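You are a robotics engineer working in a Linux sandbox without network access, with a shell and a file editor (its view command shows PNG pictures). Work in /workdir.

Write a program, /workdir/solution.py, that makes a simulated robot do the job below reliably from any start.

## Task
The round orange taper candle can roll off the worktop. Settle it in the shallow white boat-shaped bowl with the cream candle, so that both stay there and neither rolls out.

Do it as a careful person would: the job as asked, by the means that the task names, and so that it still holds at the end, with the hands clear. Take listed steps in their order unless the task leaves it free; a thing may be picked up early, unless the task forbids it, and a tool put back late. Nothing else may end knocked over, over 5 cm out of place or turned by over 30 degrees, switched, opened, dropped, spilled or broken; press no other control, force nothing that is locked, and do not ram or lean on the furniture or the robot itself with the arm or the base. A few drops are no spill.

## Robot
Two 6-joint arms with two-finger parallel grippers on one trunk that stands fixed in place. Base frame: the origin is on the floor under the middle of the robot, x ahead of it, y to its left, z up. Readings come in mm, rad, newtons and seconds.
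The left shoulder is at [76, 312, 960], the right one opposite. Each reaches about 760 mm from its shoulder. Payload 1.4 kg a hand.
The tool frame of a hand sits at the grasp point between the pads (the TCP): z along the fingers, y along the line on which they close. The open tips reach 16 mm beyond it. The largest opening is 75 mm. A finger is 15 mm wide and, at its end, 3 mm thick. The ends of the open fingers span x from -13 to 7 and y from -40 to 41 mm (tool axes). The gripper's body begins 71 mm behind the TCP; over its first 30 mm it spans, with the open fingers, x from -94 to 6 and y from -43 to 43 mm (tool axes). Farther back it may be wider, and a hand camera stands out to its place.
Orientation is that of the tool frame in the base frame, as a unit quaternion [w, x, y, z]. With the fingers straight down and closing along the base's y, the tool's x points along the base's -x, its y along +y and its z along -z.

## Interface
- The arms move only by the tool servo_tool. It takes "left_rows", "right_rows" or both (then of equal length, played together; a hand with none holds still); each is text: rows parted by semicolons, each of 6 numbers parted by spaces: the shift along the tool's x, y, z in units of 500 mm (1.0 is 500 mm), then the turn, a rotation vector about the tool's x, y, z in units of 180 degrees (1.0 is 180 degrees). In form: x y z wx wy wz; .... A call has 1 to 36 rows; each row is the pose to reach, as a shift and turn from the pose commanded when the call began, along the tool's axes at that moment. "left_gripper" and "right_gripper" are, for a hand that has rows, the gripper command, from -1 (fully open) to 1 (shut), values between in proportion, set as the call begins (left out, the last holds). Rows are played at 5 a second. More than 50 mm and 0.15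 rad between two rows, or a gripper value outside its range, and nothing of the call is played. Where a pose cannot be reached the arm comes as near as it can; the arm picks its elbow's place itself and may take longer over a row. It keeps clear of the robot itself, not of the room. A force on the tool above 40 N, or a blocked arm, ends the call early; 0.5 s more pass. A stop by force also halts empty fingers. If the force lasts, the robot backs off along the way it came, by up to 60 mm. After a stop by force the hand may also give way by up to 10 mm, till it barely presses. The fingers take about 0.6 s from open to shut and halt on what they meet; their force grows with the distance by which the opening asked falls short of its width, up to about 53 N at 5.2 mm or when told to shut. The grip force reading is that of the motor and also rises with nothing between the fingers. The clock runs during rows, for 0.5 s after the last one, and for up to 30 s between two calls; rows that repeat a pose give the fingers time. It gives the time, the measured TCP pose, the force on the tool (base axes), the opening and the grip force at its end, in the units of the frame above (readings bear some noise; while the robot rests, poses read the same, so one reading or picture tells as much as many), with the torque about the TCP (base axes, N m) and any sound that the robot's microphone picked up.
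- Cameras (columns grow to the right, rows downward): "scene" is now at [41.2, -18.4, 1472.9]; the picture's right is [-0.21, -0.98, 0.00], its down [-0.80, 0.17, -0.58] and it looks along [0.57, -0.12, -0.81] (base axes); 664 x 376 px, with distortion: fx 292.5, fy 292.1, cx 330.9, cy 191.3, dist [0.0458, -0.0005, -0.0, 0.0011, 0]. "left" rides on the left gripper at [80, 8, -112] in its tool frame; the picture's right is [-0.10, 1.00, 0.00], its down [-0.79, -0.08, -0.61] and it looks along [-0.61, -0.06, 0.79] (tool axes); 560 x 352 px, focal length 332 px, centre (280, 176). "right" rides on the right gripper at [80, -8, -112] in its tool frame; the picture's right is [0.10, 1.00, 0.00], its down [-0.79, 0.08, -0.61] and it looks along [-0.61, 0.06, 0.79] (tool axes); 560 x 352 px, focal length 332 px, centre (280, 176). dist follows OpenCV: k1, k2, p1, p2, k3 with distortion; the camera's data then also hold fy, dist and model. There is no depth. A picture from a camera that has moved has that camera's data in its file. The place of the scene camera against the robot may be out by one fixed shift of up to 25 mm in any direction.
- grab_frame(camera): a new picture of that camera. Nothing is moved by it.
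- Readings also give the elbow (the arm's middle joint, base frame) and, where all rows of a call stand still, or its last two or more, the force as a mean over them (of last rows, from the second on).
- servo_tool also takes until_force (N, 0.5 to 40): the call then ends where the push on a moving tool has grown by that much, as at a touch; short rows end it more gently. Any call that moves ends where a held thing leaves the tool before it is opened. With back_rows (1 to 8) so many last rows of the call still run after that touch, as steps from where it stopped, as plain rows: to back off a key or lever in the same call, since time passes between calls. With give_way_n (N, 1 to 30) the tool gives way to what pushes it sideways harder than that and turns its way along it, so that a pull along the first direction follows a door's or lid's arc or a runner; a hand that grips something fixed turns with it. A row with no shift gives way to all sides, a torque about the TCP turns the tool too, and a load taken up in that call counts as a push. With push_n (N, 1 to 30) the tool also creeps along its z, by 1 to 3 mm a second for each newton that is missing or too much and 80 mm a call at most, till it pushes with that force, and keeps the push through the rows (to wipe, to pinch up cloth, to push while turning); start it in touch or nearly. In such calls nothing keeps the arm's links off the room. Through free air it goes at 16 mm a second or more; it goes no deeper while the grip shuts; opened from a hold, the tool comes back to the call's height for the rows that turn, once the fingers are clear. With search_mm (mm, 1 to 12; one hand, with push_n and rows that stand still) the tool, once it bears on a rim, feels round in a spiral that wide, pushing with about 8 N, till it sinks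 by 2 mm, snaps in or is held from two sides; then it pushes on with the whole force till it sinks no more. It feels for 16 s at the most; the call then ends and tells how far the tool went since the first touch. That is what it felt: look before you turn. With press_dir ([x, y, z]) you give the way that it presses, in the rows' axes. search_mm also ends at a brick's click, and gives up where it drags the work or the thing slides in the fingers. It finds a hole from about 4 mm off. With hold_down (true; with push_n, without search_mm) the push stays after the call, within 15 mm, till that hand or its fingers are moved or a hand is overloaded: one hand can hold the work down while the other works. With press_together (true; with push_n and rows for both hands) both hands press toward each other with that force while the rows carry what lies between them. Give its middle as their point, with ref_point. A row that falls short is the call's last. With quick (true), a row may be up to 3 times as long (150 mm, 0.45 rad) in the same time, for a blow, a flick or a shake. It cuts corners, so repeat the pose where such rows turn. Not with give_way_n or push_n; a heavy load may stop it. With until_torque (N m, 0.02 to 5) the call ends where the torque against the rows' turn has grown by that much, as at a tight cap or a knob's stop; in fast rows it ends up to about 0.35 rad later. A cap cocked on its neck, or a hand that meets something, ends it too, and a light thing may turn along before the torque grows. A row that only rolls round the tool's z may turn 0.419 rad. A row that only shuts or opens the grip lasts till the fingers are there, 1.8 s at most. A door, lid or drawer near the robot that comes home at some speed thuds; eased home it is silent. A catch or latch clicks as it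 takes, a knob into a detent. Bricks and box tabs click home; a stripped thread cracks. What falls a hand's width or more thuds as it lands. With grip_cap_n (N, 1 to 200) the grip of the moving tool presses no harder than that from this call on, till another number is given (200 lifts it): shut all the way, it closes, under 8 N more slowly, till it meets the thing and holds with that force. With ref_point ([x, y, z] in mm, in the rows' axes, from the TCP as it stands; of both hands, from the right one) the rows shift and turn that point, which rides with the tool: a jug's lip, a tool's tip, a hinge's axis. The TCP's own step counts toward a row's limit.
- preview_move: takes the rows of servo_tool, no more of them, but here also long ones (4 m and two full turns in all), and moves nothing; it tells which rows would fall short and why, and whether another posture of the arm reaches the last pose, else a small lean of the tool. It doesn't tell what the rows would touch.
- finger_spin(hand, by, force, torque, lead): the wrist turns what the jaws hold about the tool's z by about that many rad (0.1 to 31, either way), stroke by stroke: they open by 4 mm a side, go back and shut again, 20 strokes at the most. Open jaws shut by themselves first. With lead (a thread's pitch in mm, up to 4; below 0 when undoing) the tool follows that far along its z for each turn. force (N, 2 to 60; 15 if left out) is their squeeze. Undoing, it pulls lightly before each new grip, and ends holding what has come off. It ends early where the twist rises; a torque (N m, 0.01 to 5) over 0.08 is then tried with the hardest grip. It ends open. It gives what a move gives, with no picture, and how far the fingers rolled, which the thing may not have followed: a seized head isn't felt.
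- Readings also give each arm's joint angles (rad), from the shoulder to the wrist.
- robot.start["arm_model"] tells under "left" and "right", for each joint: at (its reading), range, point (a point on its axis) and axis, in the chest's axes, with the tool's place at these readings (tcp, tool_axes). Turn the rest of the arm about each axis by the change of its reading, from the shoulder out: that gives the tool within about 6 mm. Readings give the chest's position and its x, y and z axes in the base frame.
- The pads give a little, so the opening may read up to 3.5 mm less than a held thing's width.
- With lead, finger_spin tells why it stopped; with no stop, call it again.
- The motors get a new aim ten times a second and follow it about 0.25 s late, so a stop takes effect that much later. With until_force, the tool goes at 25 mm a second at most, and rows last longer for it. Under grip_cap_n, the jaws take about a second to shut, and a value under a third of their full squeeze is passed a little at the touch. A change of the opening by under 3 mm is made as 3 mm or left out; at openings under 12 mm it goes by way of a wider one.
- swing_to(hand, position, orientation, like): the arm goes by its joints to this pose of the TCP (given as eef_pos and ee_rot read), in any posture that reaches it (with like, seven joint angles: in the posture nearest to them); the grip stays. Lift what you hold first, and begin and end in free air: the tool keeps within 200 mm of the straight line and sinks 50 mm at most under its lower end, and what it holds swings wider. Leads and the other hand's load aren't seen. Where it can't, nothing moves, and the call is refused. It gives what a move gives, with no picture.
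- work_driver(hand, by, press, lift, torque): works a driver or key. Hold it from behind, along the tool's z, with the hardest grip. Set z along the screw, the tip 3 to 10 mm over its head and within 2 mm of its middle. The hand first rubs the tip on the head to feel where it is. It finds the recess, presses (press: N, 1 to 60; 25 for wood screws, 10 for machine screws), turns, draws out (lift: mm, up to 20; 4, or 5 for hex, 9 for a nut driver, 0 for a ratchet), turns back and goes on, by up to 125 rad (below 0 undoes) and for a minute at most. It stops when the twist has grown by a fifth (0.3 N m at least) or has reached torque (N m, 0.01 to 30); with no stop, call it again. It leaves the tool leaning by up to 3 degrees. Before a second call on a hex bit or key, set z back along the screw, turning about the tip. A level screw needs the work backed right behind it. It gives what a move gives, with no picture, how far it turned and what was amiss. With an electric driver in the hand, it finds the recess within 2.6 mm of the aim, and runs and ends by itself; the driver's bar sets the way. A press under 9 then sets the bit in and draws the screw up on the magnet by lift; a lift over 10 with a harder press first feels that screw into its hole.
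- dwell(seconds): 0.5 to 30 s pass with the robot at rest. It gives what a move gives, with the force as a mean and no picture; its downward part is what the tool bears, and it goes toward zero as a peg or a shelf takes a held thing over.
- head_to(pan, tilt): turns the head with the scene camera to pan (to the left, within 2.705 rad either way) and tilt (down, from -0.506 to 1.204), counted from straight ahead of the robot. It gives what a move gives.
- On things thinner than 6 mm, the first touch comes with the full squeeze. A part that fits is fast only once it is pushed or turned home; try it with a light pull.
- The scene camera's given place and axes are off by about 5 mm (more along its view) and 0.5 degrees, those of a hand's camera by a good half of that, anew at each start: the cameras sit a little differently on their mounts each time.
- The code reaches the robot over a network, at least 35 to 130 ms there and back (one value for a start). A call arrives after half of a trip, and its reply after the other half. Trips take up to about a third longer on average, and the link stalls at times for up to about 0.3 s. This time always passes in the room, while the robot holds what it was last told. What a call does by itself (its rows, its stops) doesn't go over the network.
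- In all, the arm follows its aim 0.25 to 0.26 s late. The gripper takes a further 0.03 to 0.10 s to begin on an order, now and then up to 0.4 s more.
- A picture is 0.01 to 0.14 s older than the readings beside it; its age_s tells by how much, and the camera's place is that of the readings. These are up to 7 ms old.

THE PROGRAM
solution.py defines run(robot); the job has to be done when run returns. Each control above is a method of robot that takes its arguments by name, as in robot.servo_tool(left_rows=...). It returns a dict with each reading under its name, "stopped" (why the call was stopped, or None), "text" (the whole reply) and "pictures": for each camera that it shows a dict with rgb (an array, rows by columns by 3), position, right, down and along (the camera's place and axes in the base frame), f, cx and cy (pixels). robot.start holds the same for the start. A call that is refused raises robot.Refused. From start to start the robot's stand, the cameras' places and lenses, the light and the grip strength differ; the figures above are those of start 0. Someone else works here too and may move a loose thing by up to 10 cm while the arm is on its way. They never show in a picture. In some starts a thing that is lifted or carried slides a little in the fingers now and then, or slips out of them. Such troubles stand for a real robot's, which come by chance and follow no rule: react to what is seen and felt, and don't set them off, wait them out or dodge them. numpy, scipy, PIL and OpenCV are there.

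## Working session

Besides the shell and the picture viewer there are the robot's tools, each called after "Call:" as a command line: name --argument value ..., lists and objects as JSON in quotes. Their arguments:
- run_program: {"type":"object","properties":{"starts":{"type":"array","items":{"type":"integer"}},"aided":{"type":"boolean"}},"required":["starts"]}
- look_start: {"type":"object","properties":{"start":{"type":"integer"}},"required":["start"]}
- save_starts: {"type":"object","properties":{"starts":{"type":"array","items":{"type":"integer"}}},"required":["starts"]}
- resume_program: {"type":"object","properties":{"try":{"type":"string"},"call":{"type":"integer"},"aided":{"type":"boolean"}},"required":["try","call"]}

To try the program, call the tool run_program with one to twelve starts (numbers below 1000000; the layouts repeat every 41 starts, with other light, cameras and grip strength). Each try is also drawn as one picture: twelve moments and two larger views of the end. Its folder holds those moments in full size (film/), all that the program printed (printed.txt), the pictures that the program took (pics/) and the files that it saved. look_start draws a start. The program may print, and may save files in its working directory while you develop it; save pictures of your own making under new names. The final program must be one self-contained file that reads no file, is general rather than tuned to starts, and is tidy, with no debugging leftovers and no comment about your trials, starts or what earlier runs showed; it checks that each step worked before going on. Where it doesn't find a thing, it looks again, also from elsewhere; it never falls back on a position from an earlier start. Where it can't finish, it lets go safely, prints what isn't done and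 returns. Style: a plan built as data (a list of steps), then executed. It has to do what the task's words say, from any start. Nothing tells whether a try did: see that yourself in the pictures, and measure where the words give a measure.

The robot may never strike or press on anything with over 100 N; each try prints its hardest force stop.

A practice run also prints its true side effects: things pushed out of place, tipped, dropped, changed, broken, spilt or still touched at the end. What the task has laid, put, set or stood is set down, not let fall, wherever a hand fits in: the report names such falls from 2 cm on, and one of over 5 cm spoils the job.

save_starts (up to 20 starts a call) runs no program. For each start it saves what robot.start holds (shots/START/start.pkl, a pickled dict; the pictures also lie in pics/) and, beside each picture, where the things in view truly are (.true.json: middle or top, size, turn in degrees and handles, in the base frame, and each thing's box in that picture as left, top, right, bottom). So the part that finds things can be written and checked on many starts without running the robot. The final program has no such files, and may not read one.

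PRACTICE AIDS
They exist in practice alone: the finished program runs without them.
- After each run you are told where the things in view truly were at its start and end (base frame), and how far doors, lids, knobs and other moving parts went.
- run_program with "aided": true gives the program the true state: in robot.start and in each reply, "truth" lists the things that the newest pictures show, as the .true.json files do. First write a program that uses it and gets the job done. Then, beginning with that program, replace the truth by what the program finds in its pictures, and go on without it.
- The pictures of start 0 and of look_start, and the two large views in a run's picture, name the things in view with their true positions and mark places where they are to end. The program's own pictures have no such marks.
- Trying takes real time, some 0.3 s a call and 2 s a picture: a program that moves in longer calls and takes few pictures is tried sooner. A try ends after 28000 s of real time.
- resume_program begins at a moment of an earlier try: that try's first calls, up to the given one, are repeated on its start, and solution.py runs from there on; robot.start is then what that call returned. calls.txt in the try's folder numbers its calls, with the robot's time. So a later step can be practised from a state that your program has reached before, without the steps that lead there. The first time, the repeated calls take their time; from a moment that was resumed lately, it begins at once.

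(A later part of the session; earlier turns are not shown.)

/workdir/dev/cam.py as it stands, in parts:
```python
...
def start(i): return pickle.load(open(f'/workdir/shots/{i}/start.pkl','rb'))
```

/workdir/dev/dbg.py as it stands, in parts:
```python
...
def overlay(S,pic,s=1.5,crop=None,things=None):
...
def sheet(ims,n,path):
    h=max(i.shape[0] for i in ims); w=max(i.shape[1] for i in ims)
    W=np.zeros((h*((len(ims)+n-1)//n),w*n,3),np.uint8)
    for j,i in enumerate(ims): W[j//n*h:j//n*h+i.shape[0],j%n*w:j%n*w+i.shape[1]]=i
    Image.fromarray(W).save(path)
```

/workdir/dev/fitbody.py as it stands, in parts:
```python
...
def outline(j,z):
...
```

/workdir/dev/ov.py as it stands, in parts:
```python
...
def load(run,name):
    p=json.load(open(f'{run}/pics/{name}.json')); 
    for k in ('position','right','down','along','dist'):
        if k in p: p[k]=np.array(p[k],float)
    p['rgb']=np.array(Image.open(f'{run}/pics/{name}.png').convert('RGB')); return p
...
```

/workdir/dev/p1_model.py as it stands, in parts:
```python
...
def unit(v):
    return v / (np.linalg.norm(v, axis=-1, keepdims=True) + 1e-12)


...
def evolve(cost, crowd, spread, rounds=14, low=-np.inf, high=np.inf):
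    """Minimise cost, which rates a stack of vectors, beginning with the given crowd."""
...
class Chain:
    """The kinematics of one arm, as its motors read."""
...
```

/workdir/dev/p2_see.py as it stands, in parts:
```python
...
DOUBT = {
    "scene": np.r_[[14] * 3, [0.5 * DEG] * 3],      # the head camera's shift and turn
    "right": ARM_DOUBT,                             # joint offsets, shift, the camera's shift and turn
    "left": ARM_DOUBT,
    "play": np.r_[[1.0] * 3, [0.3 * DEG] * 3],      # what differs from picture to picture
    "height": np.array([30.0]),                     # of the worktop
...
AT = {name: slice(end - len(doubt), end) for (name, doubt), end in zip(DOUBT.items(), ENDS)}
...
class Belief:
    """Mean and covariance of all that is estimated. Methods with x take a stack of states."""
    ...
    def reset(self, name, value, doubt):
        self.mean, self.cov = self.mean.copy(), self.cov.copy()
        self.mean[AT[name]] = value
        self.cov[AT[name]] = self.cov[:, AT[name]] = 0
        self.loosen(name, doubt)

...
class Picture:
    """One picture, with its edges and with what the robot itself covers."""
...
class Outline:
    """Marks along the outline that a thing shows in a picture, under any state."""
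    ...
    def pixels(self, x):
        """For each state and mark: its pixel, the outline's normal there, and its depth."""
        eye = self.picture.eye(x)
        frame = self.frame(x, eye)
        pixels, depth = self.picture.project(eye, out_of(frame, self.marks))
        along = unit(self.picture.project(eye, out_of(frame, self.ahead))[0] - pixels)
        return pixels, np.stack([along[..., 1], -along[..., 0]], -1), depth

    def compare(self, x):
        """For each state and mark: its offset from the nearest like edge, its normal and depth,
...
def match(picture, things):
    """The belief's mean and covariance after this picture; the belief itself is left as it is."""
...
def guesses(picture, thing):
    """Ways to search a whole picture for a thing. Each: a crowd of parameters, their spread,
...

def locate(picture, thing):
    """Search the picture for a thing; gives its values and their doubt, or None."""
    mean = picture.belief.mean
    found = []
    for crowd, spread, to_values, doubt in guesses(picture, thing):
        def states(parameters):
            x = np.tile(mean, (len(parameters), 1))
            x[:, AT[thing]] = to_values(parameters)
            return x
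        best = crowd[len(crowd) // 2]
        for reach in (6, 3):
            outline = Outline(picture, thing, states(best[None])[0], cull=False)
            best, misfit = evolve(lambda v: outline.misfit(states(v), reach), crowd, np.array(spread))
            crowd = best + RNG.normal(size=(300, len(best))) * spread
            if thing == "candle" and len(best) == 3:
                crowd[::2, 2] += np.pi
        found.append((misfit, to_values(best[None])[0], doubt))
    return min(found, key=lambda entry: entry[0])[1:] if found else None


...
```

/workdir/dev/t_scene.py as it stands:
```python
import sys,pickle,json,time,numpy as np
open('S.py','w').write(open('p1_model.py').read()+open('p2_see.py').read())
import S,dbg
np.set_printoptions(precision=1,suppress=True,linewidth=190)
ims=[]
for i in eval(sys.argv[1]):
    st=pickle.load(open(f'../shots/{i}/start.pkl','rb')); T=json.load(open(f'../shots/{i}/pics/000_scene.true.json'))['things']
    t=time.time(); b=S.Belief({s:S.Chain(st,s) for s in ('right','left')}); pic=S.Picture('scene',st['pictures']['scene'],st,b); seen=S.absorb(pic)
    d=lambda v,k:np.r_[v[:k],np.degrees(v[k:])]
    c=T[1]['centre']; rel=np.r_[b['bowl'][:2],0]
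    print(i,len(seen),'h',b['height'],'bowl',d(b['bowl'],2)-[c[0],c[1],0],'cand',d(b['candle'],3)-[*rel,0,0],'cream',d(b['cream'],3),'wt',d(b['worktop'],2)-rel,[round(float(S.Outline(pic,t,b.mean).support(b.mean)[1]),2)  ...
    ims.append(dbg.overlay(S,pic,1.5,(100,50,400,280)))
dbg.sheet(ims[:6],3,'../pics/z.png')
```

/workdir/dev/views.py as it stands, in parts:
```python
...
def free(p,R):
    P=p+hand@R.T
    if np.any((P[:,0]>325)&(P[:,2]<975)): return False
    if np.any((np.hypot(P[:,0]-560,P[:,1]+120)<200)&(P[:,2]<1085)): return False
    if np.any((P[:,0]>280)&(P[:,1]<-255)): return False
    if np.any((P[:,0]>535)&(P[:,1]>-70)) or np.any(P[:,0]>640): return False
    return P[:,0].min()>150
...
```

```bash
cd /workdir/dev; python - <<'E'
s=open('p2_see.py').read()
i=s.index('def locate(picture, thing):')
s=s[:i]+'''def candidates(picture, thing):
    """Search the whole picture for a thing; gives its likeliest values, each with its doubt."""
    mean = picture.belief.mean
    found = []
    for crowd, spread, to_values, doubt in guesses(picture, thing):
        def states(parameters):
            x = np.tile(mean, (len(parameters), 1))
            x[:, AT[thing]] = to_values(parameters)
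            return x

        def misfits(outline, reach):
            return lambda parameters: outline.misfit(states(parameters), reach)

        rough = misfits(Outline(picture, thing, states(crowd[len(crowd) // 2][None])[0], cull=False), 5)
        ranked = crowd[np.argsort(np.concatenate([rough(part) for part in np.array_split(crowd, 20)]))]
        for _ in range(8):
            near = (np.abs(ranked - ranked[0]) < 3 * np.array(spread)).all(1)
            fine = misfits(Outline(picture, thing, states(ranked[:1])[0], cull=False), 3)
            best, misfit = evolve(fine, ranked[near][:100], np.array(spread), 6)
            found.append((misfit, to_values(best[None])[0], doubt))
            ranked = ranked[~near]
            if not len(ranked):
                break
    return [entry[1:] for entry in sorted(found, key=lambda entry: entry[0])[:4]]


ENOUGH_MARKS, SUPPORT_TO_KEEP, SUPPORT_TO_FIND = 14, 0.5, 0.75


def locate(picture, thing):
    """Search the picture for a thing anew, and take the best find into the belief."""
    belief = picture.belief
    before = belief.mean, belief.cov
    best, most = before, 0
    for values, doubt in candidates(picture, thing):
        belief.reset(thing, values, doubt)
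        x, cov = match(picture, [thing])
        belief.mean, belief.cov = before
        count, share = Outline(picture, thing, x).support(x)
        if count >= 2 * ENOUGH_MARKS and share >= SUPPORT_TO_FIND and count * share ** 3 > most:
            best, most = (x, cov), count * share ** 3
    belief.mean, belief.cov = best
    return most > 0


def absorb(picture, things=("bowl", "candle", "cream", "worktop")):
    """Update the belief with a picture; a thing that is not where it was is searched for.
    Gives the things that the picture confirms, and those that it should show but does not."""
    belief = picture.belief
    belief.reset("play", 0, DOUBT["play"])
    seen = [thing for thing in things if thing in belief.known]
    missing = [thing for thing in things if thing not in seen]
    while seen:
        x, cov = match(picture, seen)
        support = {thing: Outline(picture, thing, x).support(x) for thing in seen}
        poor = [thing for thing, (count, share) in support.items() if count < ENOUGH_MARKS or share < SUPPORT_TO_KEEP]
        if not poor:
            belief.mean, belief.cov = x, cov
            break
        seen = [thing for thing in seen if thing not in poor]
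        missing += [thing for thing in poor if support[thing][0] >= ENOUGH_MARKS and thing != "worktop"]
    for thing in sorted(missing, key=things.index):
        if (thing in ("bowl", "candle") or "bowl" in seen) and locate(picture, thing):
            belief.known.add(thing)
            seen.append(thing)
            missing.remove(thing)
    return seen, missing


'''
open('p2_see.py','w').write(s)
s=open('t_scene.py').read().replace('seen=S.absorb(pic)','seen,_=S.absorb(pic)')
open('t_scene.py','w').write(s)
E
(python t_scene.py "[0,1,7,14,22,23,38,18]+list(range(2,7))+list(range(8,14))" > /tmp/a.txt &  sleep 2; python t_scene.py "[15,16,17,19,20,21]+list(range(24,38))+[39]" >/tmp/b.txt; wait); cat /tmp/a.txt /tmp/b.txt
```

```text
0 4 h [932.6] bowl [-3.4 -3.7 52.5] cand [-163.6  252.     8.6  181.    -1.4] cream [-49.9  29.2  63.6 145.7  24.5] wt [-234.  -174.8    0.1] [1.0, 0.96, 1.0, 0.95] 6.8
1 4 h [930.2] bowl [-5.6 17.9 51.4] cand [-161.8  253.3    8.6  180.5   -1.4] cream [-51.   28.8  63.5 146.   24.1] wt [-234.5 -174.9   -0.2] [1.0, 0.95, 0.98, 0.94] 6.3
7 4 h [933.6] bowl [-18.2   6.8  52.3] cand [-161.7  253.3    8.6  180.6   -1.4] cream [-49.8  28.7  63.6 145.   24.8] wt [-234.3 -173.7   -0.2] [1.0, 0.96, 1.0, 0.97] 6.0
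14 4 h [931.2] bowl [-15.3  -6.6  52.8] cand [-164.2  252.8    8.6 -179.1   -1.4] cream [-51.3  29.7  63.7 145.2  24.5] wt [-234.4 -175.9    0.1] [1.0, 0.96, 1.0, 0.95] 5.9
22 4 h [930.2] bowl [-7.  10.  53.2] cand [-167.2  249.6    8.6  181.    -1.4] cream [-55.9  37.7  71.4 144.3  24.9] wt [-234.5 -177.6    0.2] [0.97, 0.94, 1.0, 0.93] 5.9
23 4 h [932.] bowl [-15.1  18.3  53.1] cand [-165.7  251.4    8.6 -178.8   -1.4] cream [-50.2  30.9  64.6 145.   24.7] wt [-233.8 -177.2    0.4] [1.0, 0.95, 1.0, 0.95] 5.8
38 4 h [936.2] bowl [-0.6 -4.2 52.4] cand [-163.9  254.     8.6 -179.2   -1.4] cream [-50.   30.   63.8 145.5  24.5] wt [-236.5 -172.1   -0.2] [1.0, 0.97, 1.0, 0.92] 6.1
18 4 h [931.] bowl [-0.4 -9.5 52.9] cand [-165.5  254.7    8.6  180.4   -1.4] cream [-50.   31.4  64.5 144.5  24.6] wt [-236.6 -174.1   -0.1] [0.86, 0.99, 1.0, 0.92] 5.8
2 4 h [930.6] bowl [-2.9 15.9 52.1] cand [-163.9  252.7    8.6 -179.    -1.4] cream [-50.9  29.3  63.7 145.8  24.5] wt [-234.6 -174.9    0.1] [1.0, 1.0, 1.0, 0.94] 6.2
3 4 h [928.4] bowl [ 3.  13.3 51.4] cand [-161.8  251.4    8.6  180.8   -1.4] cream [-51.3  28.3  63.9 145.9  24.3] wt [-233.7 -175.1   -0.2] [1.0, 0.99, 0.98, 0.95] 6.4
4 4 h [927.9] bowl [ 6.4 -6.4 52. ] cand [-161.6  253.3    8.6  180.6   -1.4] cream [-51.   29.8  64.4 145.1  24.5] wt [-234.7 -173.4   -0.3] [1.0, 0.97, 0.98, 0.97] 6.3
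5 4 h [924.9] bowl [14.5 -1.1 53. ] cand [-165.5  252.     8.6  181.1   -1.4] cream [-51.1  30.6  64.6 145.   24.7] wt [-234.2 -177.2    0.4] [1.0, 0.94, 0.98, 0.95] 6.0
6 4 h [931.1] bowl [11.8 10.6 50.8] cand [-160.   255.1    8.6  180.4   -1.4] cream [-51.4  29.2  64.1 146.6  24.3] wt [-236.1 -171.8   -0.6] [1.0, 0.95, 1.0, 0.95] 6.5
8 4 h [928.2] bowl [13.5 -4.3 51.8] cand [-162.8  252.7    8.6 -179.3   -1.4] cream [-50.9  29.2  63.7 145.7  24.4] wt [-235.  -174.9   -0.2] [0.98, 0.94, 1.0, 0.97] 6.1
9 4 h [940.9] bowl [13.3  0.1 50.1] cand [-158.6  250.6    8.6 -179.4   -1.4] cream [-52.4  27.9  64.  146.7  24. ] wt [-233.  -171.7   -0.7] [1.0, 0.91, 1.0, 0.98] 6.0
10 4 h [927.8] bowl [-13.6   2.   52. ] cand [-162.3  251.     8.6  180.9   -1.4] cream [-52.6  29.7  63.8 146.   23.7] wt [-233.3 -174.    -0.1] [0.98, 0.95, 1.0, 1.0] 5.8
11 4 h [920.4] bowl [ 1. 12. 52.] cand [-163.   256.8    8.6 -179.8   -1.4] cream [-50.7  31.2  64.4 145.1  24.7] wt [-238.5 -173.3   -0.5] [0.98, 0.96, 0.98, 0.96] 5.4
12 4 h [927.9] bowl [10.4 24.2 52.5] cand [-164.9  250.7    8.6 -178.7   -1.4] cream [-50.7  29.   63.6 145.2  24.5] wt [-233.2 -175.9    0.3] [0.98, 0.97, 1.0, 1.0] 6.1
13 4 h [930.8] bowl [ 4.4 12.8 52.5] cand [-162.3  252.4    8.6  180.4   -1.4] cream [-49.5  29.3  63.6 144.9  24.2] wt [-235.6 -172.7   -0.5] [0.98, 0.95, 0.98, 0.91] 6.0
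15 4 h [936.2] bowl [10.6 -0.7 53. ] cand [-167.2  249.9    8.6  181.6   -1.4] cream [-50.4  30.1  64.5 144.4  24.8] wt [-232.3 -175.2    0.6] [0.97, 0.95, 0.98, 0.91] 5.7
16 4 h [929.] bowl [ 0.5  9.6 52.3] cand [-161.9  253.4    8.6  180.3   -1.4] cream [-51.3  30.3  64.3 144.4  24.6] wt [-235.8 -171.8   -0.5] [0.98, 0.94, 0.98, 0.95] 5.8
17 4 h [931.9] bowl [15.   4.5 50.4] cand [-161.1  253.5    8.6  180.7   -1.4] cream [-50.6  28.4  63.7 146.6  24.4] wt [-234.5 -172.    -0.3] [1.0, 0.97, 1.0, 0.88] 5.9
19 4 h [927.7] bowl [-17.1  -4.4  52.3] cand [-162.5  253.5    8.6  180.7   -1.4] cream [-49.2  29.9  63.9 145.2  24.9] wt [-234.8 -172.5   -0.2] [1.0, 0.96, 1.0, 1.0] 6.1
20 4 h [928.7] bowl [ 5.4 20.5 53.3] cand [-165.6  253.3    8.6 -179.2   -1.4] cream [-51.5  30.9  64.5 144.7  24.8] wt [-236.1 -175.9    0.1] [1.0, 0.96, 1.0, 0.98] 6.3
21 4 h [931.3] bowl [13.8  5.1 52. ] cand [-161.7  253.1    8.6 -179.5   -1.4] cream [-49.1  28.8  63.6 145.1  24.5] wt [-234.9 -173.3   -0.3] [0.98, 0.94, 1.0, 0.88] 6.2
24 4 h [931.9] bowl [-5.7 -8.7 53.1] cand [-166.8  251.2    8.6  181.1   -1.4] cream [-49.7  30.9  64.5 144.1  24.8] wt [-233.5 -176.     0.3] [0.91, 0.96, 1.0, 0.94] 5.5
25 4 h [929.6] bowl [-4.8 17.1 52.6] cand [-163.3  252.9    8.6 -179.1   -1.4] cream [-50.6  28.6  63.5 145.5  24.7] wt [-234.  -175.1    0.1] [1.0, 0.96, 1.0, 0.97] 5.9
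26 4 h [925.9] bowl [-4.3 11.  52. ] cand [-160.9  254.1    8.6 -179.6   -1.4] cream [-51.7  29.3  63.8 145.6  24.5] wt [-236.9 -171.9   -0.6] [1.0, 0.95, 1.0, 1.0] 6.0
27 4 h [925.2] bowl [ 9.1 23.  52.3] cand [-164.3  252.7    8.6 -179.2   -1.4] cream [-51.3  29.6  63.6 145.4  24.4] wt [-235.3 -175.9    0. ] [1.0, 0.96, 1.0, 0.96] 6.3
28 4 h [933.] bowl [11.6 14.8 51.6] cand [-163.   252.7    8.6 -179.    -1.4] cream [-51.9  29.6  63.7 146.4  23.9] wt [-235.3 -173.8   -0.1] [1.0, 0.96, 0.98, 0.94] 5.6
29 4 h [927.7] bowl [10.2 19.3 52.6] cand [-165.7  250.8    8.6 -179.1   -1.4] cream [-50.1  29.3  63.7 145.1  24.5] wt [-233.5 -176.7    0.2] [0.98, 0.95, 1.0, 0.98] 5.7
30 4 h [931.6] bowl [16.7 -6.1 52.1] cand [-164.7  253.7    8.6 -179.3   -1.4] cream [-50.1  30.8  64.6 145.3  24.7] wt [-235.6 -174.3   -0. ] [0.97, 0.97, 0.98, 0.92] 5.6
31 4 h [935.1] bowl [ 7.1  6.7 52.2] cand [-163.6  253.9    8.6  180.4   -1.4] cream [-51.3  30.6  64.  144.9  24.6] wt [-237.4 -174.    -0.4] [0.94, 0.97, 0.98, 0.96] 5.7
32 4 h [925.4] bowl [18.3 -3.2 52.5] cand [-164.2  253.3    8.6  180.6   -1.4] cream [-50.6  30.9  64.6 145.   24.7] wt [-236.1 -173.7   -0.2] [0.92, 0.94, 0.98, 0.92] 5.5
33 4 h [930.2] bowl [ 1.3 14.5 52.3] cand [-163.6  250.3    8.6 -179.2   -1.4] cream [-51.6  30.9  64.6 144.8  24.7] wt [-234.  -175.2   -0.1] [0.98, 0.94, 1.0, 0.98] 6.5
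34 4 h [932.] bowl [ 9.5 -3.4 53. ] cand [-163.9  251.8    8.6  180.8   -1.4] cream [-50.8  31.1  64.5 144.2  24.7] wt [-235.3 -175.4   -0.1] [0.97, 0.94, 0.98, 0.97] 5.9
35 4 h [931.9] bowl [-9.6 18.  52.3] cand [-163.9  252.3    8.6  181.1   -1.4] cream [-51.3  30.   64.1 145.3  24.6] wt [-234.5 -174.7    0.1] [0.98, 0.97, 1.0, 0.98] 6.6
36 4 h [930.2] bowl [-7.7 15.3 52.3] cand [-164.7  252.2    8.6  181.    -1.4] cream [-52.7  31.8  66.1 145.1  24.4] wt [-234.1 -175.6    0.2] [1.0, 0.97, 1.0, 0.92] 5.7
37 4 h [930.6] bowl [  6.2 -13.9  52. ] cand [-161.5  252.     8.6 -179.5   -1.4] cream [-51.1  28.7  63.6 145.1  24.5] wt [-234.7 -174.5   -0.3] [1.0, 0.94, 1.0, 0.97] 5.4
39 4 h [925.9] bowl [ 3.2 17.9 53.9] cand [-166.4  252.9    8.6 -179.    -1.4] cream [-54.   33.3  66.2 144.2  24.9] wt [-235.3 -178.9    0.4] [1.0, 0.96, 0.98, 0.98] 4.6
```

```bash
cd /workdir/dev; cat > t_hand.py <<'E'
import sys,pickle,json,time,numpy as np
open('S.py','w').write(open('p1_model.py').read()+open('p2_see.py').read())
import S,dbg
np.set_printoptions(precision=1,suppress=True,linewidth=220)
st=pickle.load(open('../shots/0/start.pkl','rb')); log=pickle.load(open('../runs/004_start0/log.pkl','rb'))
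b=S.Belief({s:S.Chain(st,s) for s in ('right','left')}); pic=S.Picture('scene',st['pictures']['scene'],st,b); S.absorb(pic)
d=lambda v,k:np.r_[v[:k],np.degrees(v[k:])]
ims=[]
for j in eval(sys.argv[1]):
    cam,data,r=log[j]; t=time.time()
    pic=S.Picture(cam,data,r,b); seen,miss=S.absorb(pic)
    sd=np.sqrt(np.diag(b.cov))
    print(j,''.join(s[:2] for s in seen),miss,'h',b['height'],sd[S.AT['height']],'bowl',d(b['bowl'],2),'cand',d(b['candle'],3),'cr',d(b['cream'],3),'wt',d(b['worktop'],2),'\n     J',np.degrees(b[cam][:6]),b[cam][6:12],np.degrees(b[cam][12:]),'play',d(b['play'],3),[(S.Outline(pic,t,b.mean).support(b.mean)[0],round(float(S.Outline(pic,t,b.mean).support(b.mean)[1]),2)) for t in ('bowl','candle','cream','worktop')],round(time.time()-t,1))
    ims.append(dbg.overlay(S,pic,1.1))
dbg.sheet(ims[:9],3,'../pics/z.png')
E
python t_hand.py "[17,20,18,4,1,7,9,14,16]+[0,2,3,5,6,8,10,11,12,13,15,19,21]"
```

```text
17 bocr [] h [927.3] [7.7] bowl [ 585.3 -109.3   52.5] cand [421.5 142.8   8.6 181.1  -1.4] cr [-50.2  29.5  63.9 145.8  24.5] wt [ 351.3 -284.2    0.1] 
     J [-0.  -0.2 -0.2 -5.9 -0.9  4.6] [-0.8 -0.4  0.7 -0.   0.1 -0.2] [-0. -0.  0.] play [-0. -0.  0.  0.  0. -0.] [(42, 0.86), (0, 0.0), (64, 0.98), (4, 1.0)] 1.6
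20 bocacrwo [] h [928.] [5.4] bowl [ 585.5 -109.5   52.3] cand [421.8 141.5   8.4 181.1  -1.3] cr [-50.3  28.   62.7 146.3  24.4] wt [ 352.  -285.4    0.2] 
     J [-0.1 -0.1 -0.2 -6.1 -1.2  4.6] [-0.8 -0.2  0.9 -0.7  0.1 -0.3] [-0.  -0.1  0. ] play [-0.1  0.1  0.1  0.1  0.   0. ] [(80, 0.91), (54, 1.0), (19, 0.68), (15, 0.87)] 0.5
18 bo [] h [927.9] [5.1] bowl [ 585.9 -109.2   52.5] cand [421.6 141.4   8.4 181.3  -1.3] cr [-50.4  28.   62.8 146.2  24.4] wt [ 352.8 -285.6    0.3] 
     J [-0.2 -0.  -0.1 -6.1 -1.4  4.4] [-0.9 -0.2  0.9 -0.5 -0.1 -0.3] [ 0.  -0.2  0. ] play [-0.1 -0.1 -0.2 -0.2  0.1 -0. ] [(55, 0.96), (0, 0.0), (9, 0.89), (5, 0.8)] 0.5
4 bocacr [] h [927.5] [5.1] bowl [ 585.8 -109.    52.5] cand [421.6 141.7   8.3 181.3  -1.3] cr [-50.4  28.   62.8 146.2  24.4] wt [ 352.6 -285.5    0.3] 
     J [-0.2 -0.1 -0.2 -6.1 -1.3  4.4] [-0.9 -0.2  0.8 -0.3 -0.  -0.2] [ 0.  -0.1  0. ] play [ 0.2 -0.2 -0.  -0.1 -0.1 -0.1] [(44, 0.98), (37, 1.0), (55, 1.0), (11, 1.0)] 0.7
1 bocacr [] h [927.3] [5.] bowl [ 586.1 -108.9   52.6] cand [422.1 142.1   8.3 181.3  -1.3] cr [-50.5  28.   62.7 146.2  24.4] wt [ 352.8 -285.1    0.3] 
     J [-0.2 -0.   0.  -6.3 -1.4  4.4] [-0.9 -0.2  0.8 -0.4 -0.2 -0. ] [ 0.1 -0.1  0. ] play [-0.   0.6 -0.   0.2 -0.   0.1] [(51, 0.92), (25, 1.0), (64, 0.89), (11, 1.0)] 0.7
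7 bocr [] h [927.1] [5.] bowl [ 586.7 -108.4   52.7] cand [422.5 142.6   8.3 181.3  -1.3] cr [-50.4  27.9  62.7 146.2  24.4] wt [ 353.3 -285.     0.4] 
     J [-0.2  0.1  0.  -6.5 -1.5  4.3] [-1.  -0.3  0.8  0.1 -0.4  0.2] [ 0.1 -0.1  0. ] play [-0.3  0.6 -0.   0.  -0.   0.2] [(58, 1.0), (0, 0.0), (25, 1.0), (8, 0.88)] 0.6
9 bocrwo [] h [926.8] [5.] bowl [ 586.8 -108.7   52.8] cand [422.5 142.2   8.4 181.3  -1.3] cr [-50.4  28.1  62.8 146.   24.4] wt [ 353.9 -286.2    0.5] 
     J [-0.2  0.1  0.  -6.5 -1.6  4.3] [-1.1 -0.2  0.8  0.1 -0.6  0.3] [ 0.1 -0.   0.1] play [-0.2  0.4 -0.   0.3 -0.   0.1] [(43, 0.95), (0, 0.0), (64, 1.0), (15, 0.93)] 0.7
14 bocacr [] h [926.9] [4.9] bowl [ 586.8 -107.4   53. ] cand [422.6 143.5   8.2 181.4  -1.2] cr [-50.3  28.2  62.8 145.9  24.4] wt [ 354.  -285.3    0.6] 
     J [-0.3  0.4 -0.2 -6.6 -1.7  4.2] [-1.1 -0.4  0.7  0.4 -0.9  0.4] [ 0.1 -0.   0.1] play [-0.3 -0.8 -0.4 -0.   0.2  0.1] [(47, 1.0), (20, 1.0), (28, 0.96), (1, 0.0)] 0.7
16 bocr [] h [927.2] [4.9] bowl [ 586.6 -107.2   52.9] cand [422.3 143.4   8.2 181.4  -1.2] cr [-50.4  28.1  62.9 146.   24.4] wt [ 354.  -285.3    0.6] 
     J [-0.3  0.4 -0.2 -6.6 -1.7  4.1] [-1.  -0.4  0.7  0.2 -0.8  0.2] [0.1 0.  0.1] play [ 0.2 -0.2  0.4 -0.2 -0.1  0. ] [(45, 1.0), (0, 0.0), (41, 1.0), (9, 1.0)] 0.5
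0 bocacr [] h [927.3] [4.9] bowl [ 586.1 -107.2   52.9] cand [422.  143.8   8.2 181.4  -1.2] cr [-50.3  28.   62.8 146.   24.3] wt [ 353.4 -285.1    0.6] 
     J [-0.3  0.4 -0.3 -6.5 -1.7  4.1] [-0.9 -0.4  0.7  0.3 -0.8 -0. ] [ 0.1 -0.   0.1] play [-0.  -0.3 -0.3 -0.2  0.1 -0. ] [(38, 0.92), (49, 1.0), (63, 1.0), (5, 0.0)] 0.6
2 bocacr [] h [927.3] [4.9] bowl [ 586.1 -107.3   52.9] cand [422.1 143.8   8.2 181.4  -1.2] cr [-50.3  28.   62.7 146.   24.3] wt [ 353.3 -285.     0.6] 
     J [-0.3  0.4 -0.3 -6.5 -1.7  4.1] [-0.9 -0.4  0.7  0.3 -0.8  0.1] [ 0.1 -0.   0.1] play [-0.1  0.2 -0.   0.2  0.   0.2] [(44, 0.91), (27, 1.0), (64, 0.84), (5, 0.0)] 0.6
3 bocacr [] h [927.] [4.9] bowl [ 585.9 -107.2   53. ] cand [422.  144.    8.2 181.4  -1.2] cr [-50.3  28.   62.7 146.   24.3] wt [ 353.3 -285.1    0.6] 
     J [-0.3  0.3 -0.3 -6.5 -1.8  4.1] [-0.9 -0.4  0.6  0.5 -0.6  0.2] [ 0.1 -0.   0.1] play [ 0.6 -0.7  0.2 -0.1 -0.1 -0.1] [(41, 0.95), (29, 1.0), (64, 0.98), (3, 0.0)] 0.6
5 bocacr [] h [926.9] [4.8] bowl [ 586.1 -107.3   53. ] cand [422.1 144.    8.1 181.4  -1.2] cr [-50.3  27.9  62.6 146.   24.3] wt [ 353.4 -285.2    0.6] 
     J [-0.3  0.3 -0.3 -6.4 -1.7  4.1] [-0.9 -0.4  0.7  0.5 -0.6  0.3] [ 0.1 -0.   0.1] play [ 0.2 -0.2  0.1 -0.2 -0.1 -0.1] [(55, 0.95), (43, 1.0), (37, 1.0), (1, 1.0)] 0.6
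6 bocr [] h [926.8] [4.8] bowl [ 586.1 -107.3   53. ] cand [422.2 143.9   8.1 181.4  -1.2] cr [-50.3  27.9  62.5 146.   24.3] wt [ 353.4 -285.2    0.6] 
     J [-0.3  0.3 -0.3 -6.4 -1.7  4.1] [-0.9 -0.4  0.7  0.7 -0.6  0.3] [ 0.1 -0.1  0.1] play [ 0.  -0.1  0.1 -0.2 -0.2 -0. ] [(54, 1.0), (0, 0.0), (17, 1.0), (8, 0.0)] 0.5
8 bocrwo [] h [926.8] [4.8] bowl [ 586.2 -107.2   52.9] cand [422.2 143.9   8.2 181.5  -1.2] cr [-50.3  27.8  62.5 146.   24.3] wt [ 354.2 -285.7    0.7] 
     J [-0.3  0.3 -0.3 -6.4 -1.7  4.1] [-1.  -0.4  0.7  0.6 -0.7  0.4] [ 0.1 -0.   0.1] play [-0.3  0.4  0.2  0.3 -0.1  0.2] [(66, 0.94), (0, 0.0), (64, 1.0), (25, 1.0)] 0.6
10 bocr [] h [926.7] [4.8] bowl [ 586.1 -107.4   53. ] cand [422.1 143.9   8.2 181.4  -1.2] cr [-50.3  27.8  62.5 146.   24.3] wt [ 354.1 -285.9    0.7] 
     J [-0.3  0.3 -0.3 -6.4 -1.7  4.1] [-1.  -0.4  0.7  0.7 -0.8  0.2] [ 0.1 -0.   0.1] play [-0.3  0.4  0.3  0.1 -0.   0.1] [(46, 0.96), (0, 0.0), (60, 0.95), (12, 0.92)] 0.5
11 bocr [] h [926.6] [4.8] bowl [ 586.2 -107.3   53. ] cand [422.2 144.    8.2 181.4  -1.2] cr [-50.2  27.8  62.4 146.   24.3] wt [ 354.1 -285.9    0.7] 
     J [-0.3  0.3 -0.3 -6.4 -1.8  4.1] [-1.  -0.4  0.7  0.8 -0.8  0.3] [ 0.1 -0.   0.1] play [-0.3 -0.2 -0.  -0.1  0.1 -0.1] [(57, 0.96), (0, 0.0), (64, 0.95), (9, 0.33)] 0.5
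12 bocr [] h [926.6] [4.8] bowl [ 586.2 -107.3   53. ] cand [422.2 144.    8.2 181.4  -1.2] cr [-50.2  27.7  62.4 146.   24.3] wt [ 354.1 -285.8    0.7] 
     J [-0.3  0.3 -0.3 -6.4 -1.7  4.1] [-1.  -0.4  0.7  0.7 -0.8  0.5] [ 0.1 -0.   0.1] play [-0.1 -0.3  0.  -0.1 -0.  -0.1] [(59, 0.9), (0, 0.0), (47, 0.98), (3, 0.0)] 0.5
13 crbo [] h [927.1] [4.8] bowl [ 555.9 -121.7   51.6] cand [421.6 144.4   8.2 181.5  -1.2] cr [-50.2  27.8  62.3 146.   24.4] wt [ 354.2 -285.7    0.8] 
     J [-0.4  0.3 -0.  -6.7 -1.9  4. ] [-1.  -0.4  0.6  0.7 -0.8 -0.7] [ 0.1 -0.1  0.1] play [ 1.3 -1.8  1.5 -0.6 -0.7 -0.3] [(35, 0.86), (0, 0.0), (39, 0.05), (4, 1.0)] 2.5
15 cabocr [] h [927.4] [4.8] bowl [ 590.5 -101.    52.3] cand [422.  144.7   8.1 181.5  -1.2] cr [-55.4  25.5  65.2 146.7  23.8] wt [ 354.1 -285.2    0.7] 
     J [-0.4  0.3 -0.3 -6.6 -1.8  4. ] [-0.9 -0.4  0.6  0.6 -0.6 -0.2] [ 0.1 -0.   0.1] play [-0.9 -0.7 -0.9 -0.5  0.1  0.4] [(47, 0.98), (31, 1.0), (64, 0.84), (6, 0.0)] 3.9
19 bocacr [] h [927.2] [4.8] bowl [ 590.4 -101.7   52.3] cand [422.1 145.2   7.9 181.6  -1.1] cr [-55.   25.9  64.2 146.6  23.6] wt [ 353.9 -285.1    0.7] 
     J [-0.4  0.3 -0.3 -6.6 -1.8  4. ] [-0.9 -0.4  0.6  0.8 -0.6 -0.3] [ 0.1 -0.1  0.1] play [ 0.4 -0.3 -0.1  0.  -0.  -0.2] [(76, 0.88), (42, 1.0), (17, 0.88), (8, 0.0)] 0.6
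21 bocacr [] h [926.9] [4.8] bowl [ 589.7 -102.3   52.2] cand [422.  145.4   8.  181.6  -1.1] cr [-54.7  25.9  63.3 146.6  24. ] wt [ 353.6 -285.     0.7] 
     J [-0.4  0.4 -0.3 -6.6 -1.9  4.1] [-0.9 -0.5  0.5  1.  -0.5 -0.5] [ 0.1 -0.1  0. ] play [ 0.2  0.8  0.1  0.2 -0.   0.4] [(50, 0.94), (26, 1.0), (52, 0.83), (0, 0.0)] 0.7
```

View /workdir/pics/z.png

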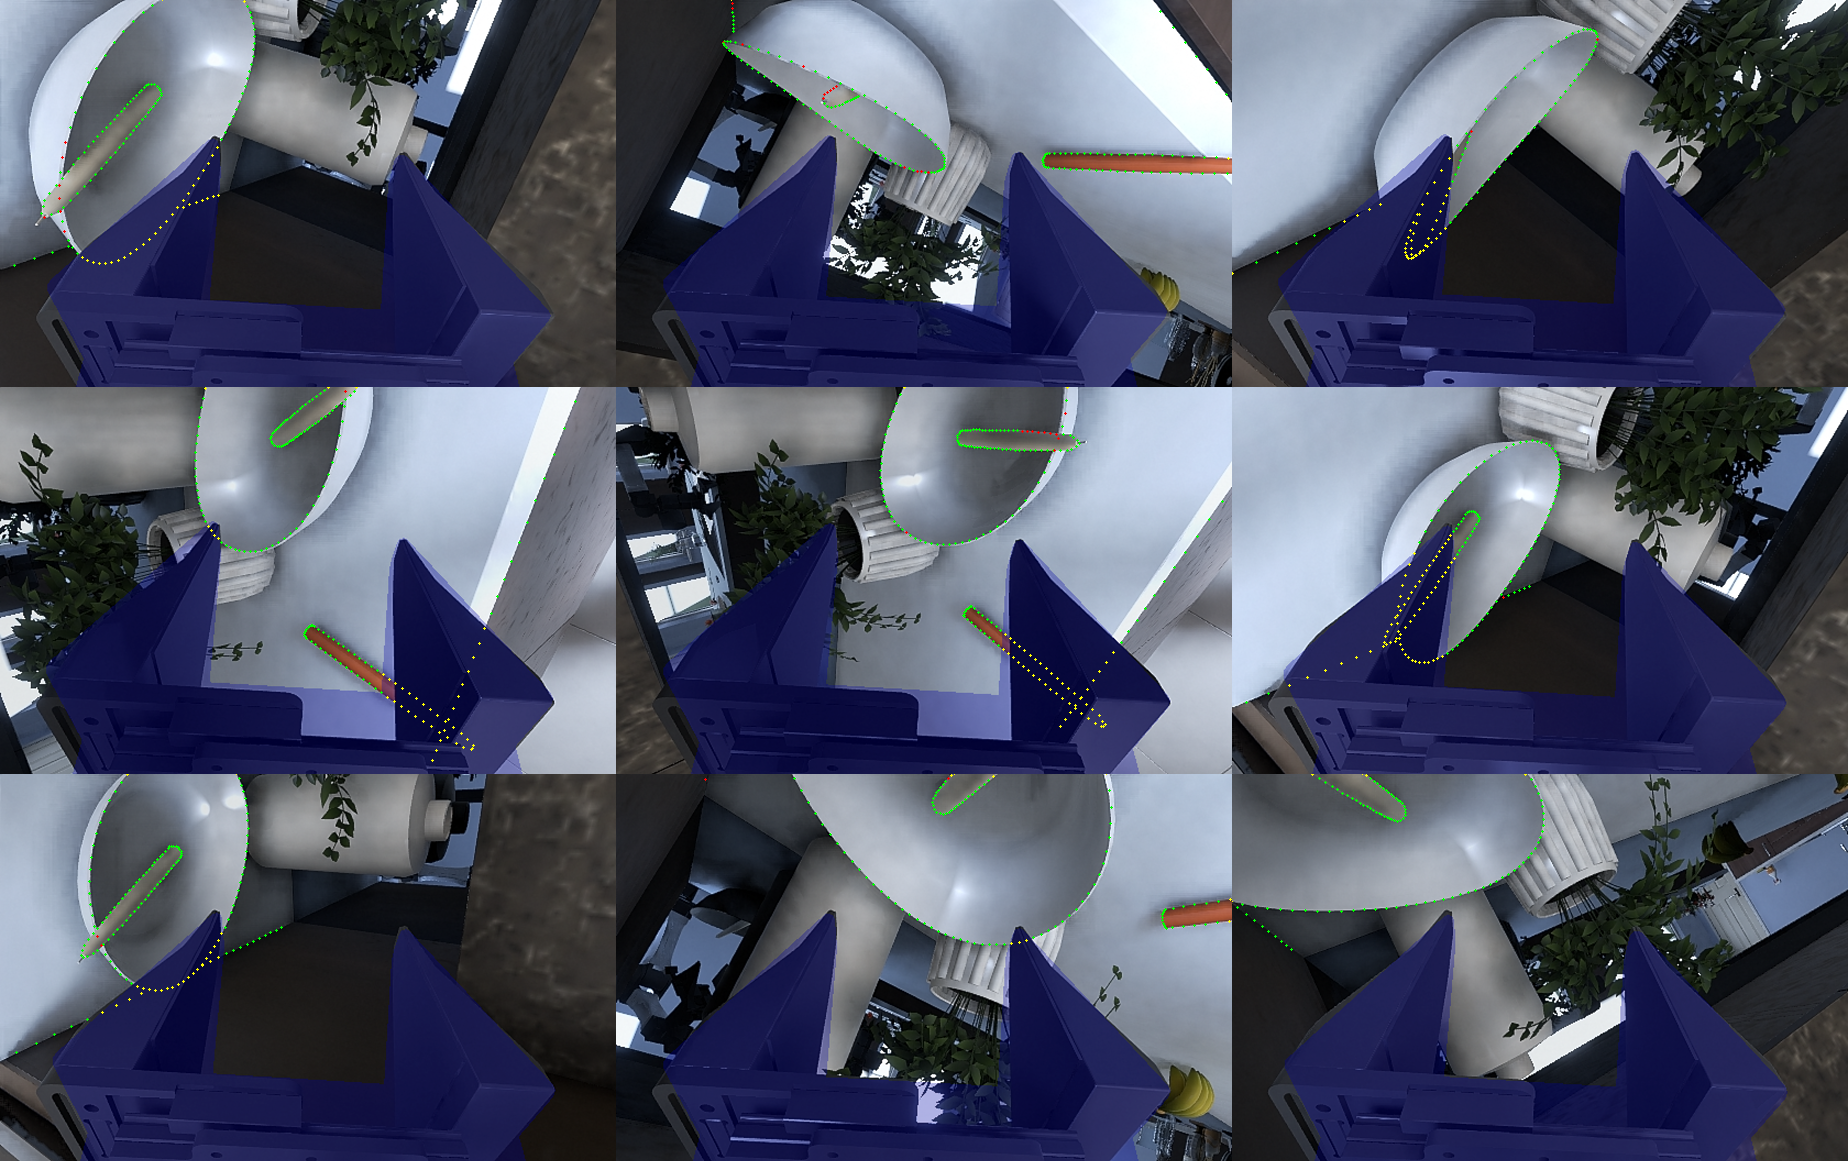

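```bash
cd /workdir/dev; cat > t_batch.py <<'E'
import sys,pickle,json,time,numpy as np
open('S.py','w').write(open('p1_model.py').read()+open('p2_see.py').read())
import S,dbg
from scipy.optimize import least_squares
np.set_printoptions(precision=2,suppress=True,linewidth=220)
st=pickle.load(open('../shots/0/start.pkl','rb')); log=pickle.load(open('../runs/004_start0/log.pkl','rb'))
b=S.Belief({s:S.Chain(st,s) for s in ('right','left')}); pic=S.Picture('scene',st['pictures']['scene'],st,b); S.absorb(pic)
S.locate=lambda *a:False
d=lambda v,k:np.r_[v[:k],np.degrees(v[k:])]
V=[]
for j in [17,20,18,4,1,7,9,14,16,0,2,3,5,6,8,10,11,12,15,19,21]+list(range(27,37)):
    cam,data,r=log[j]
    pic=S.Picture(cam,data,r,b); seen,miss=S.absorb(pic)
    for t in seen:
        if t=='worktop': continue
        o=S.Outline(pic,t,b.mean); off,n,dep,sh=(p[0] for p in o.compare(b.mean[None])); uv=o.pixels(b.mean[None])[0][0]
        ok=sh&(np.linalg.norm(off,axis=1)<3); V.append((j,o,uv-off,ok))
    print(j,seen,miss,end='; ')
J=sorted({v[0] for v in V}); sd=np.concatenate(list(S.DOUBT.values())); x0=b.mean.copy(); n=len(x0)
pr=np.zeros(n); free=np.ones(n,bool)
for k in ('right','left','scene','play'): free[S.AT[k]]=False
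ang=np.linspace(0,2*np.pi,80,endpoint=False)
def res(p,shape):
    x=p[:n]; sh=p[n:n+6]*shape; play=p[n+6:].reshape(-1,6); out=[np.where(free,(x-x0)/sd*.1,x/sd),p[n:n+6]/10,(play/S.DOUBT['play']).ravel()]
    for j,o,e,ok in V:
        xx=x.copy(); xx[S.AT['play']]=play[J.index(j)]
        if o.thing=='bowl':
            f=lambda a:np.c_[(154.4+sh[0])*np.cos(a),(107.4+sh[1])*np.sin(a),94+sh[2]-(11.8+sh[3])*np.sin(a)**2+sh[4]*np.sin(2*a)**2]
            o.marks=f(ang); o.ahead=o.marks+S.unit(f(ang+.01)-o.marks); ex=0
        else: ex=sh[5]
        uv,nr,dep=(q[0] for q in o.pixels(xx[None])); out.append((((uv-e)*nr).sum(1)+ex*332/dep)[ok]/1.2)
    return np.concatenate(out)
for shape in (0,1):
    p=np.r_[x0,np.zeros(6+6*len(J))]; sc=np.r_[sd,np.ones(6),np.tile(S.DOUBT['play'],len(J))]
    r=least_squares(res,p,args=(shape,),x_scale=sc,max_nfev=5,loss='soft_l1'); x=r.x
    g=lambda k:x[S.AT[k]]
    print('\ncost',r.cost,'shape',x[n:n+6],'h',g('height'),'bowl',d(g('bowl'),2),'cand',d(g('candle'),3),'cr',d(g('cream'),3),'\n',np.degrees(g('right')[:6]),g('right')[6:12],np.degrees(g('left')[:6]),g('left')[6:12],'play sd',d(x[n+6:].reshape(-1,6).std(0),3))
E
time python t_batch.py
```

```text
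17 ['bowl', 'cream'] []; 20 ['bowl', 'candle', 'cream', 'worktop'] []; 18 ['bowl'] []; 4 ['bowl', 'candle', 'cream'] []; 1 ['bowl', 'candle', 'cream'] []; 7 ['bowl', 'cream'] []; 9 ['bowl', 'cream', 'worktop'] []; 14 ['bowl', 'candle', 'cream'] []; 16 ['bowl', 'cream'] []; 0 ['bowl', 'candle', 'cream'] []; 2 ['bowl', 'candle', 'cream'] []; 3 ['bowl', 'candle', 'cream'] []; 5 ['bowl', 'candle', 'cream'] []; 6 ['bowl', 'cream'] []; 8 ['bowl', 'cream', 'worktop'] []; 10 ['bowl', 'cream'] []; 11 ['bowl', 'cream'] []; 12 ['bowl', 'cream'] []; 15 ['bowl', 'candle', 'cream'] []; 19 ['bowl', 'candle', 'cream'] []; 21 ['bowl', 'candle', 'cream'] []; 27 ['bowl', 'cream', 'worktop'] []; 28 ['bowl', 'cream'] []; 29 ['bowl', 'cream'] []; 30 ['bowl', 'cream'] []; 31 ['bowl', 'cream'] []; 32 ['bowl', 'cream'] []; 33 ['bowl', 'cream', 'worktop'] []; 34 ['bowl', 'candle', 'cream'] []; 35 ['bowl', 'cream'] []; 36 ['bowl', 'candle', 'cream'] []; 
cost 347.5543388914018 shape [ 0.  0. -0.  0. -0.  0.] h [923.42] bowl [ 589.45 -105.25   52.89] cand [427.42 149.39   6.65 180.86  -1.08] cr [-50.25  27.95  62.5  145.85  24.45] 
 [-0.55  0.59 -0.29 -6.48 -1.76  4.26] [-0.04  2.04 -0.79  1.43 -0.87  1.1 ] [-0.28  0.15 -0.49  1.27  1.65 -2.2 ] [-1.25 -3.04  1.58 -3.4   2.8   3.65] play sd [0.39 0.51 0.43 0.17 0.15 0.14]

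cost 350.57184338178945 shape [ 0.09  0.08  1.24  0.48  0.6  -0.16] h [922.4] bowl [ 589.67 -105.55   52.83] cand [427.89 149.91   6.99 180.76  -1.18] cr [-50.19  27.79  63.46 145.87  24.47] 
 [-0.53  0.57 -0.24 -6.56 -1.72  4.26] [-0.16  1.68 -0.75  1.5  -0.81  1.01] [-0.26  0.18 -0.43  1.15  1.63 -2.23] [-1.17 -2.7   1.58 -3.1   2.92  3.37] play sd [0.35 0.45 0.38 0.15 0.14 0.13]
real	1m47.676s
user	2m0.157s
sys	0m1.761s
```

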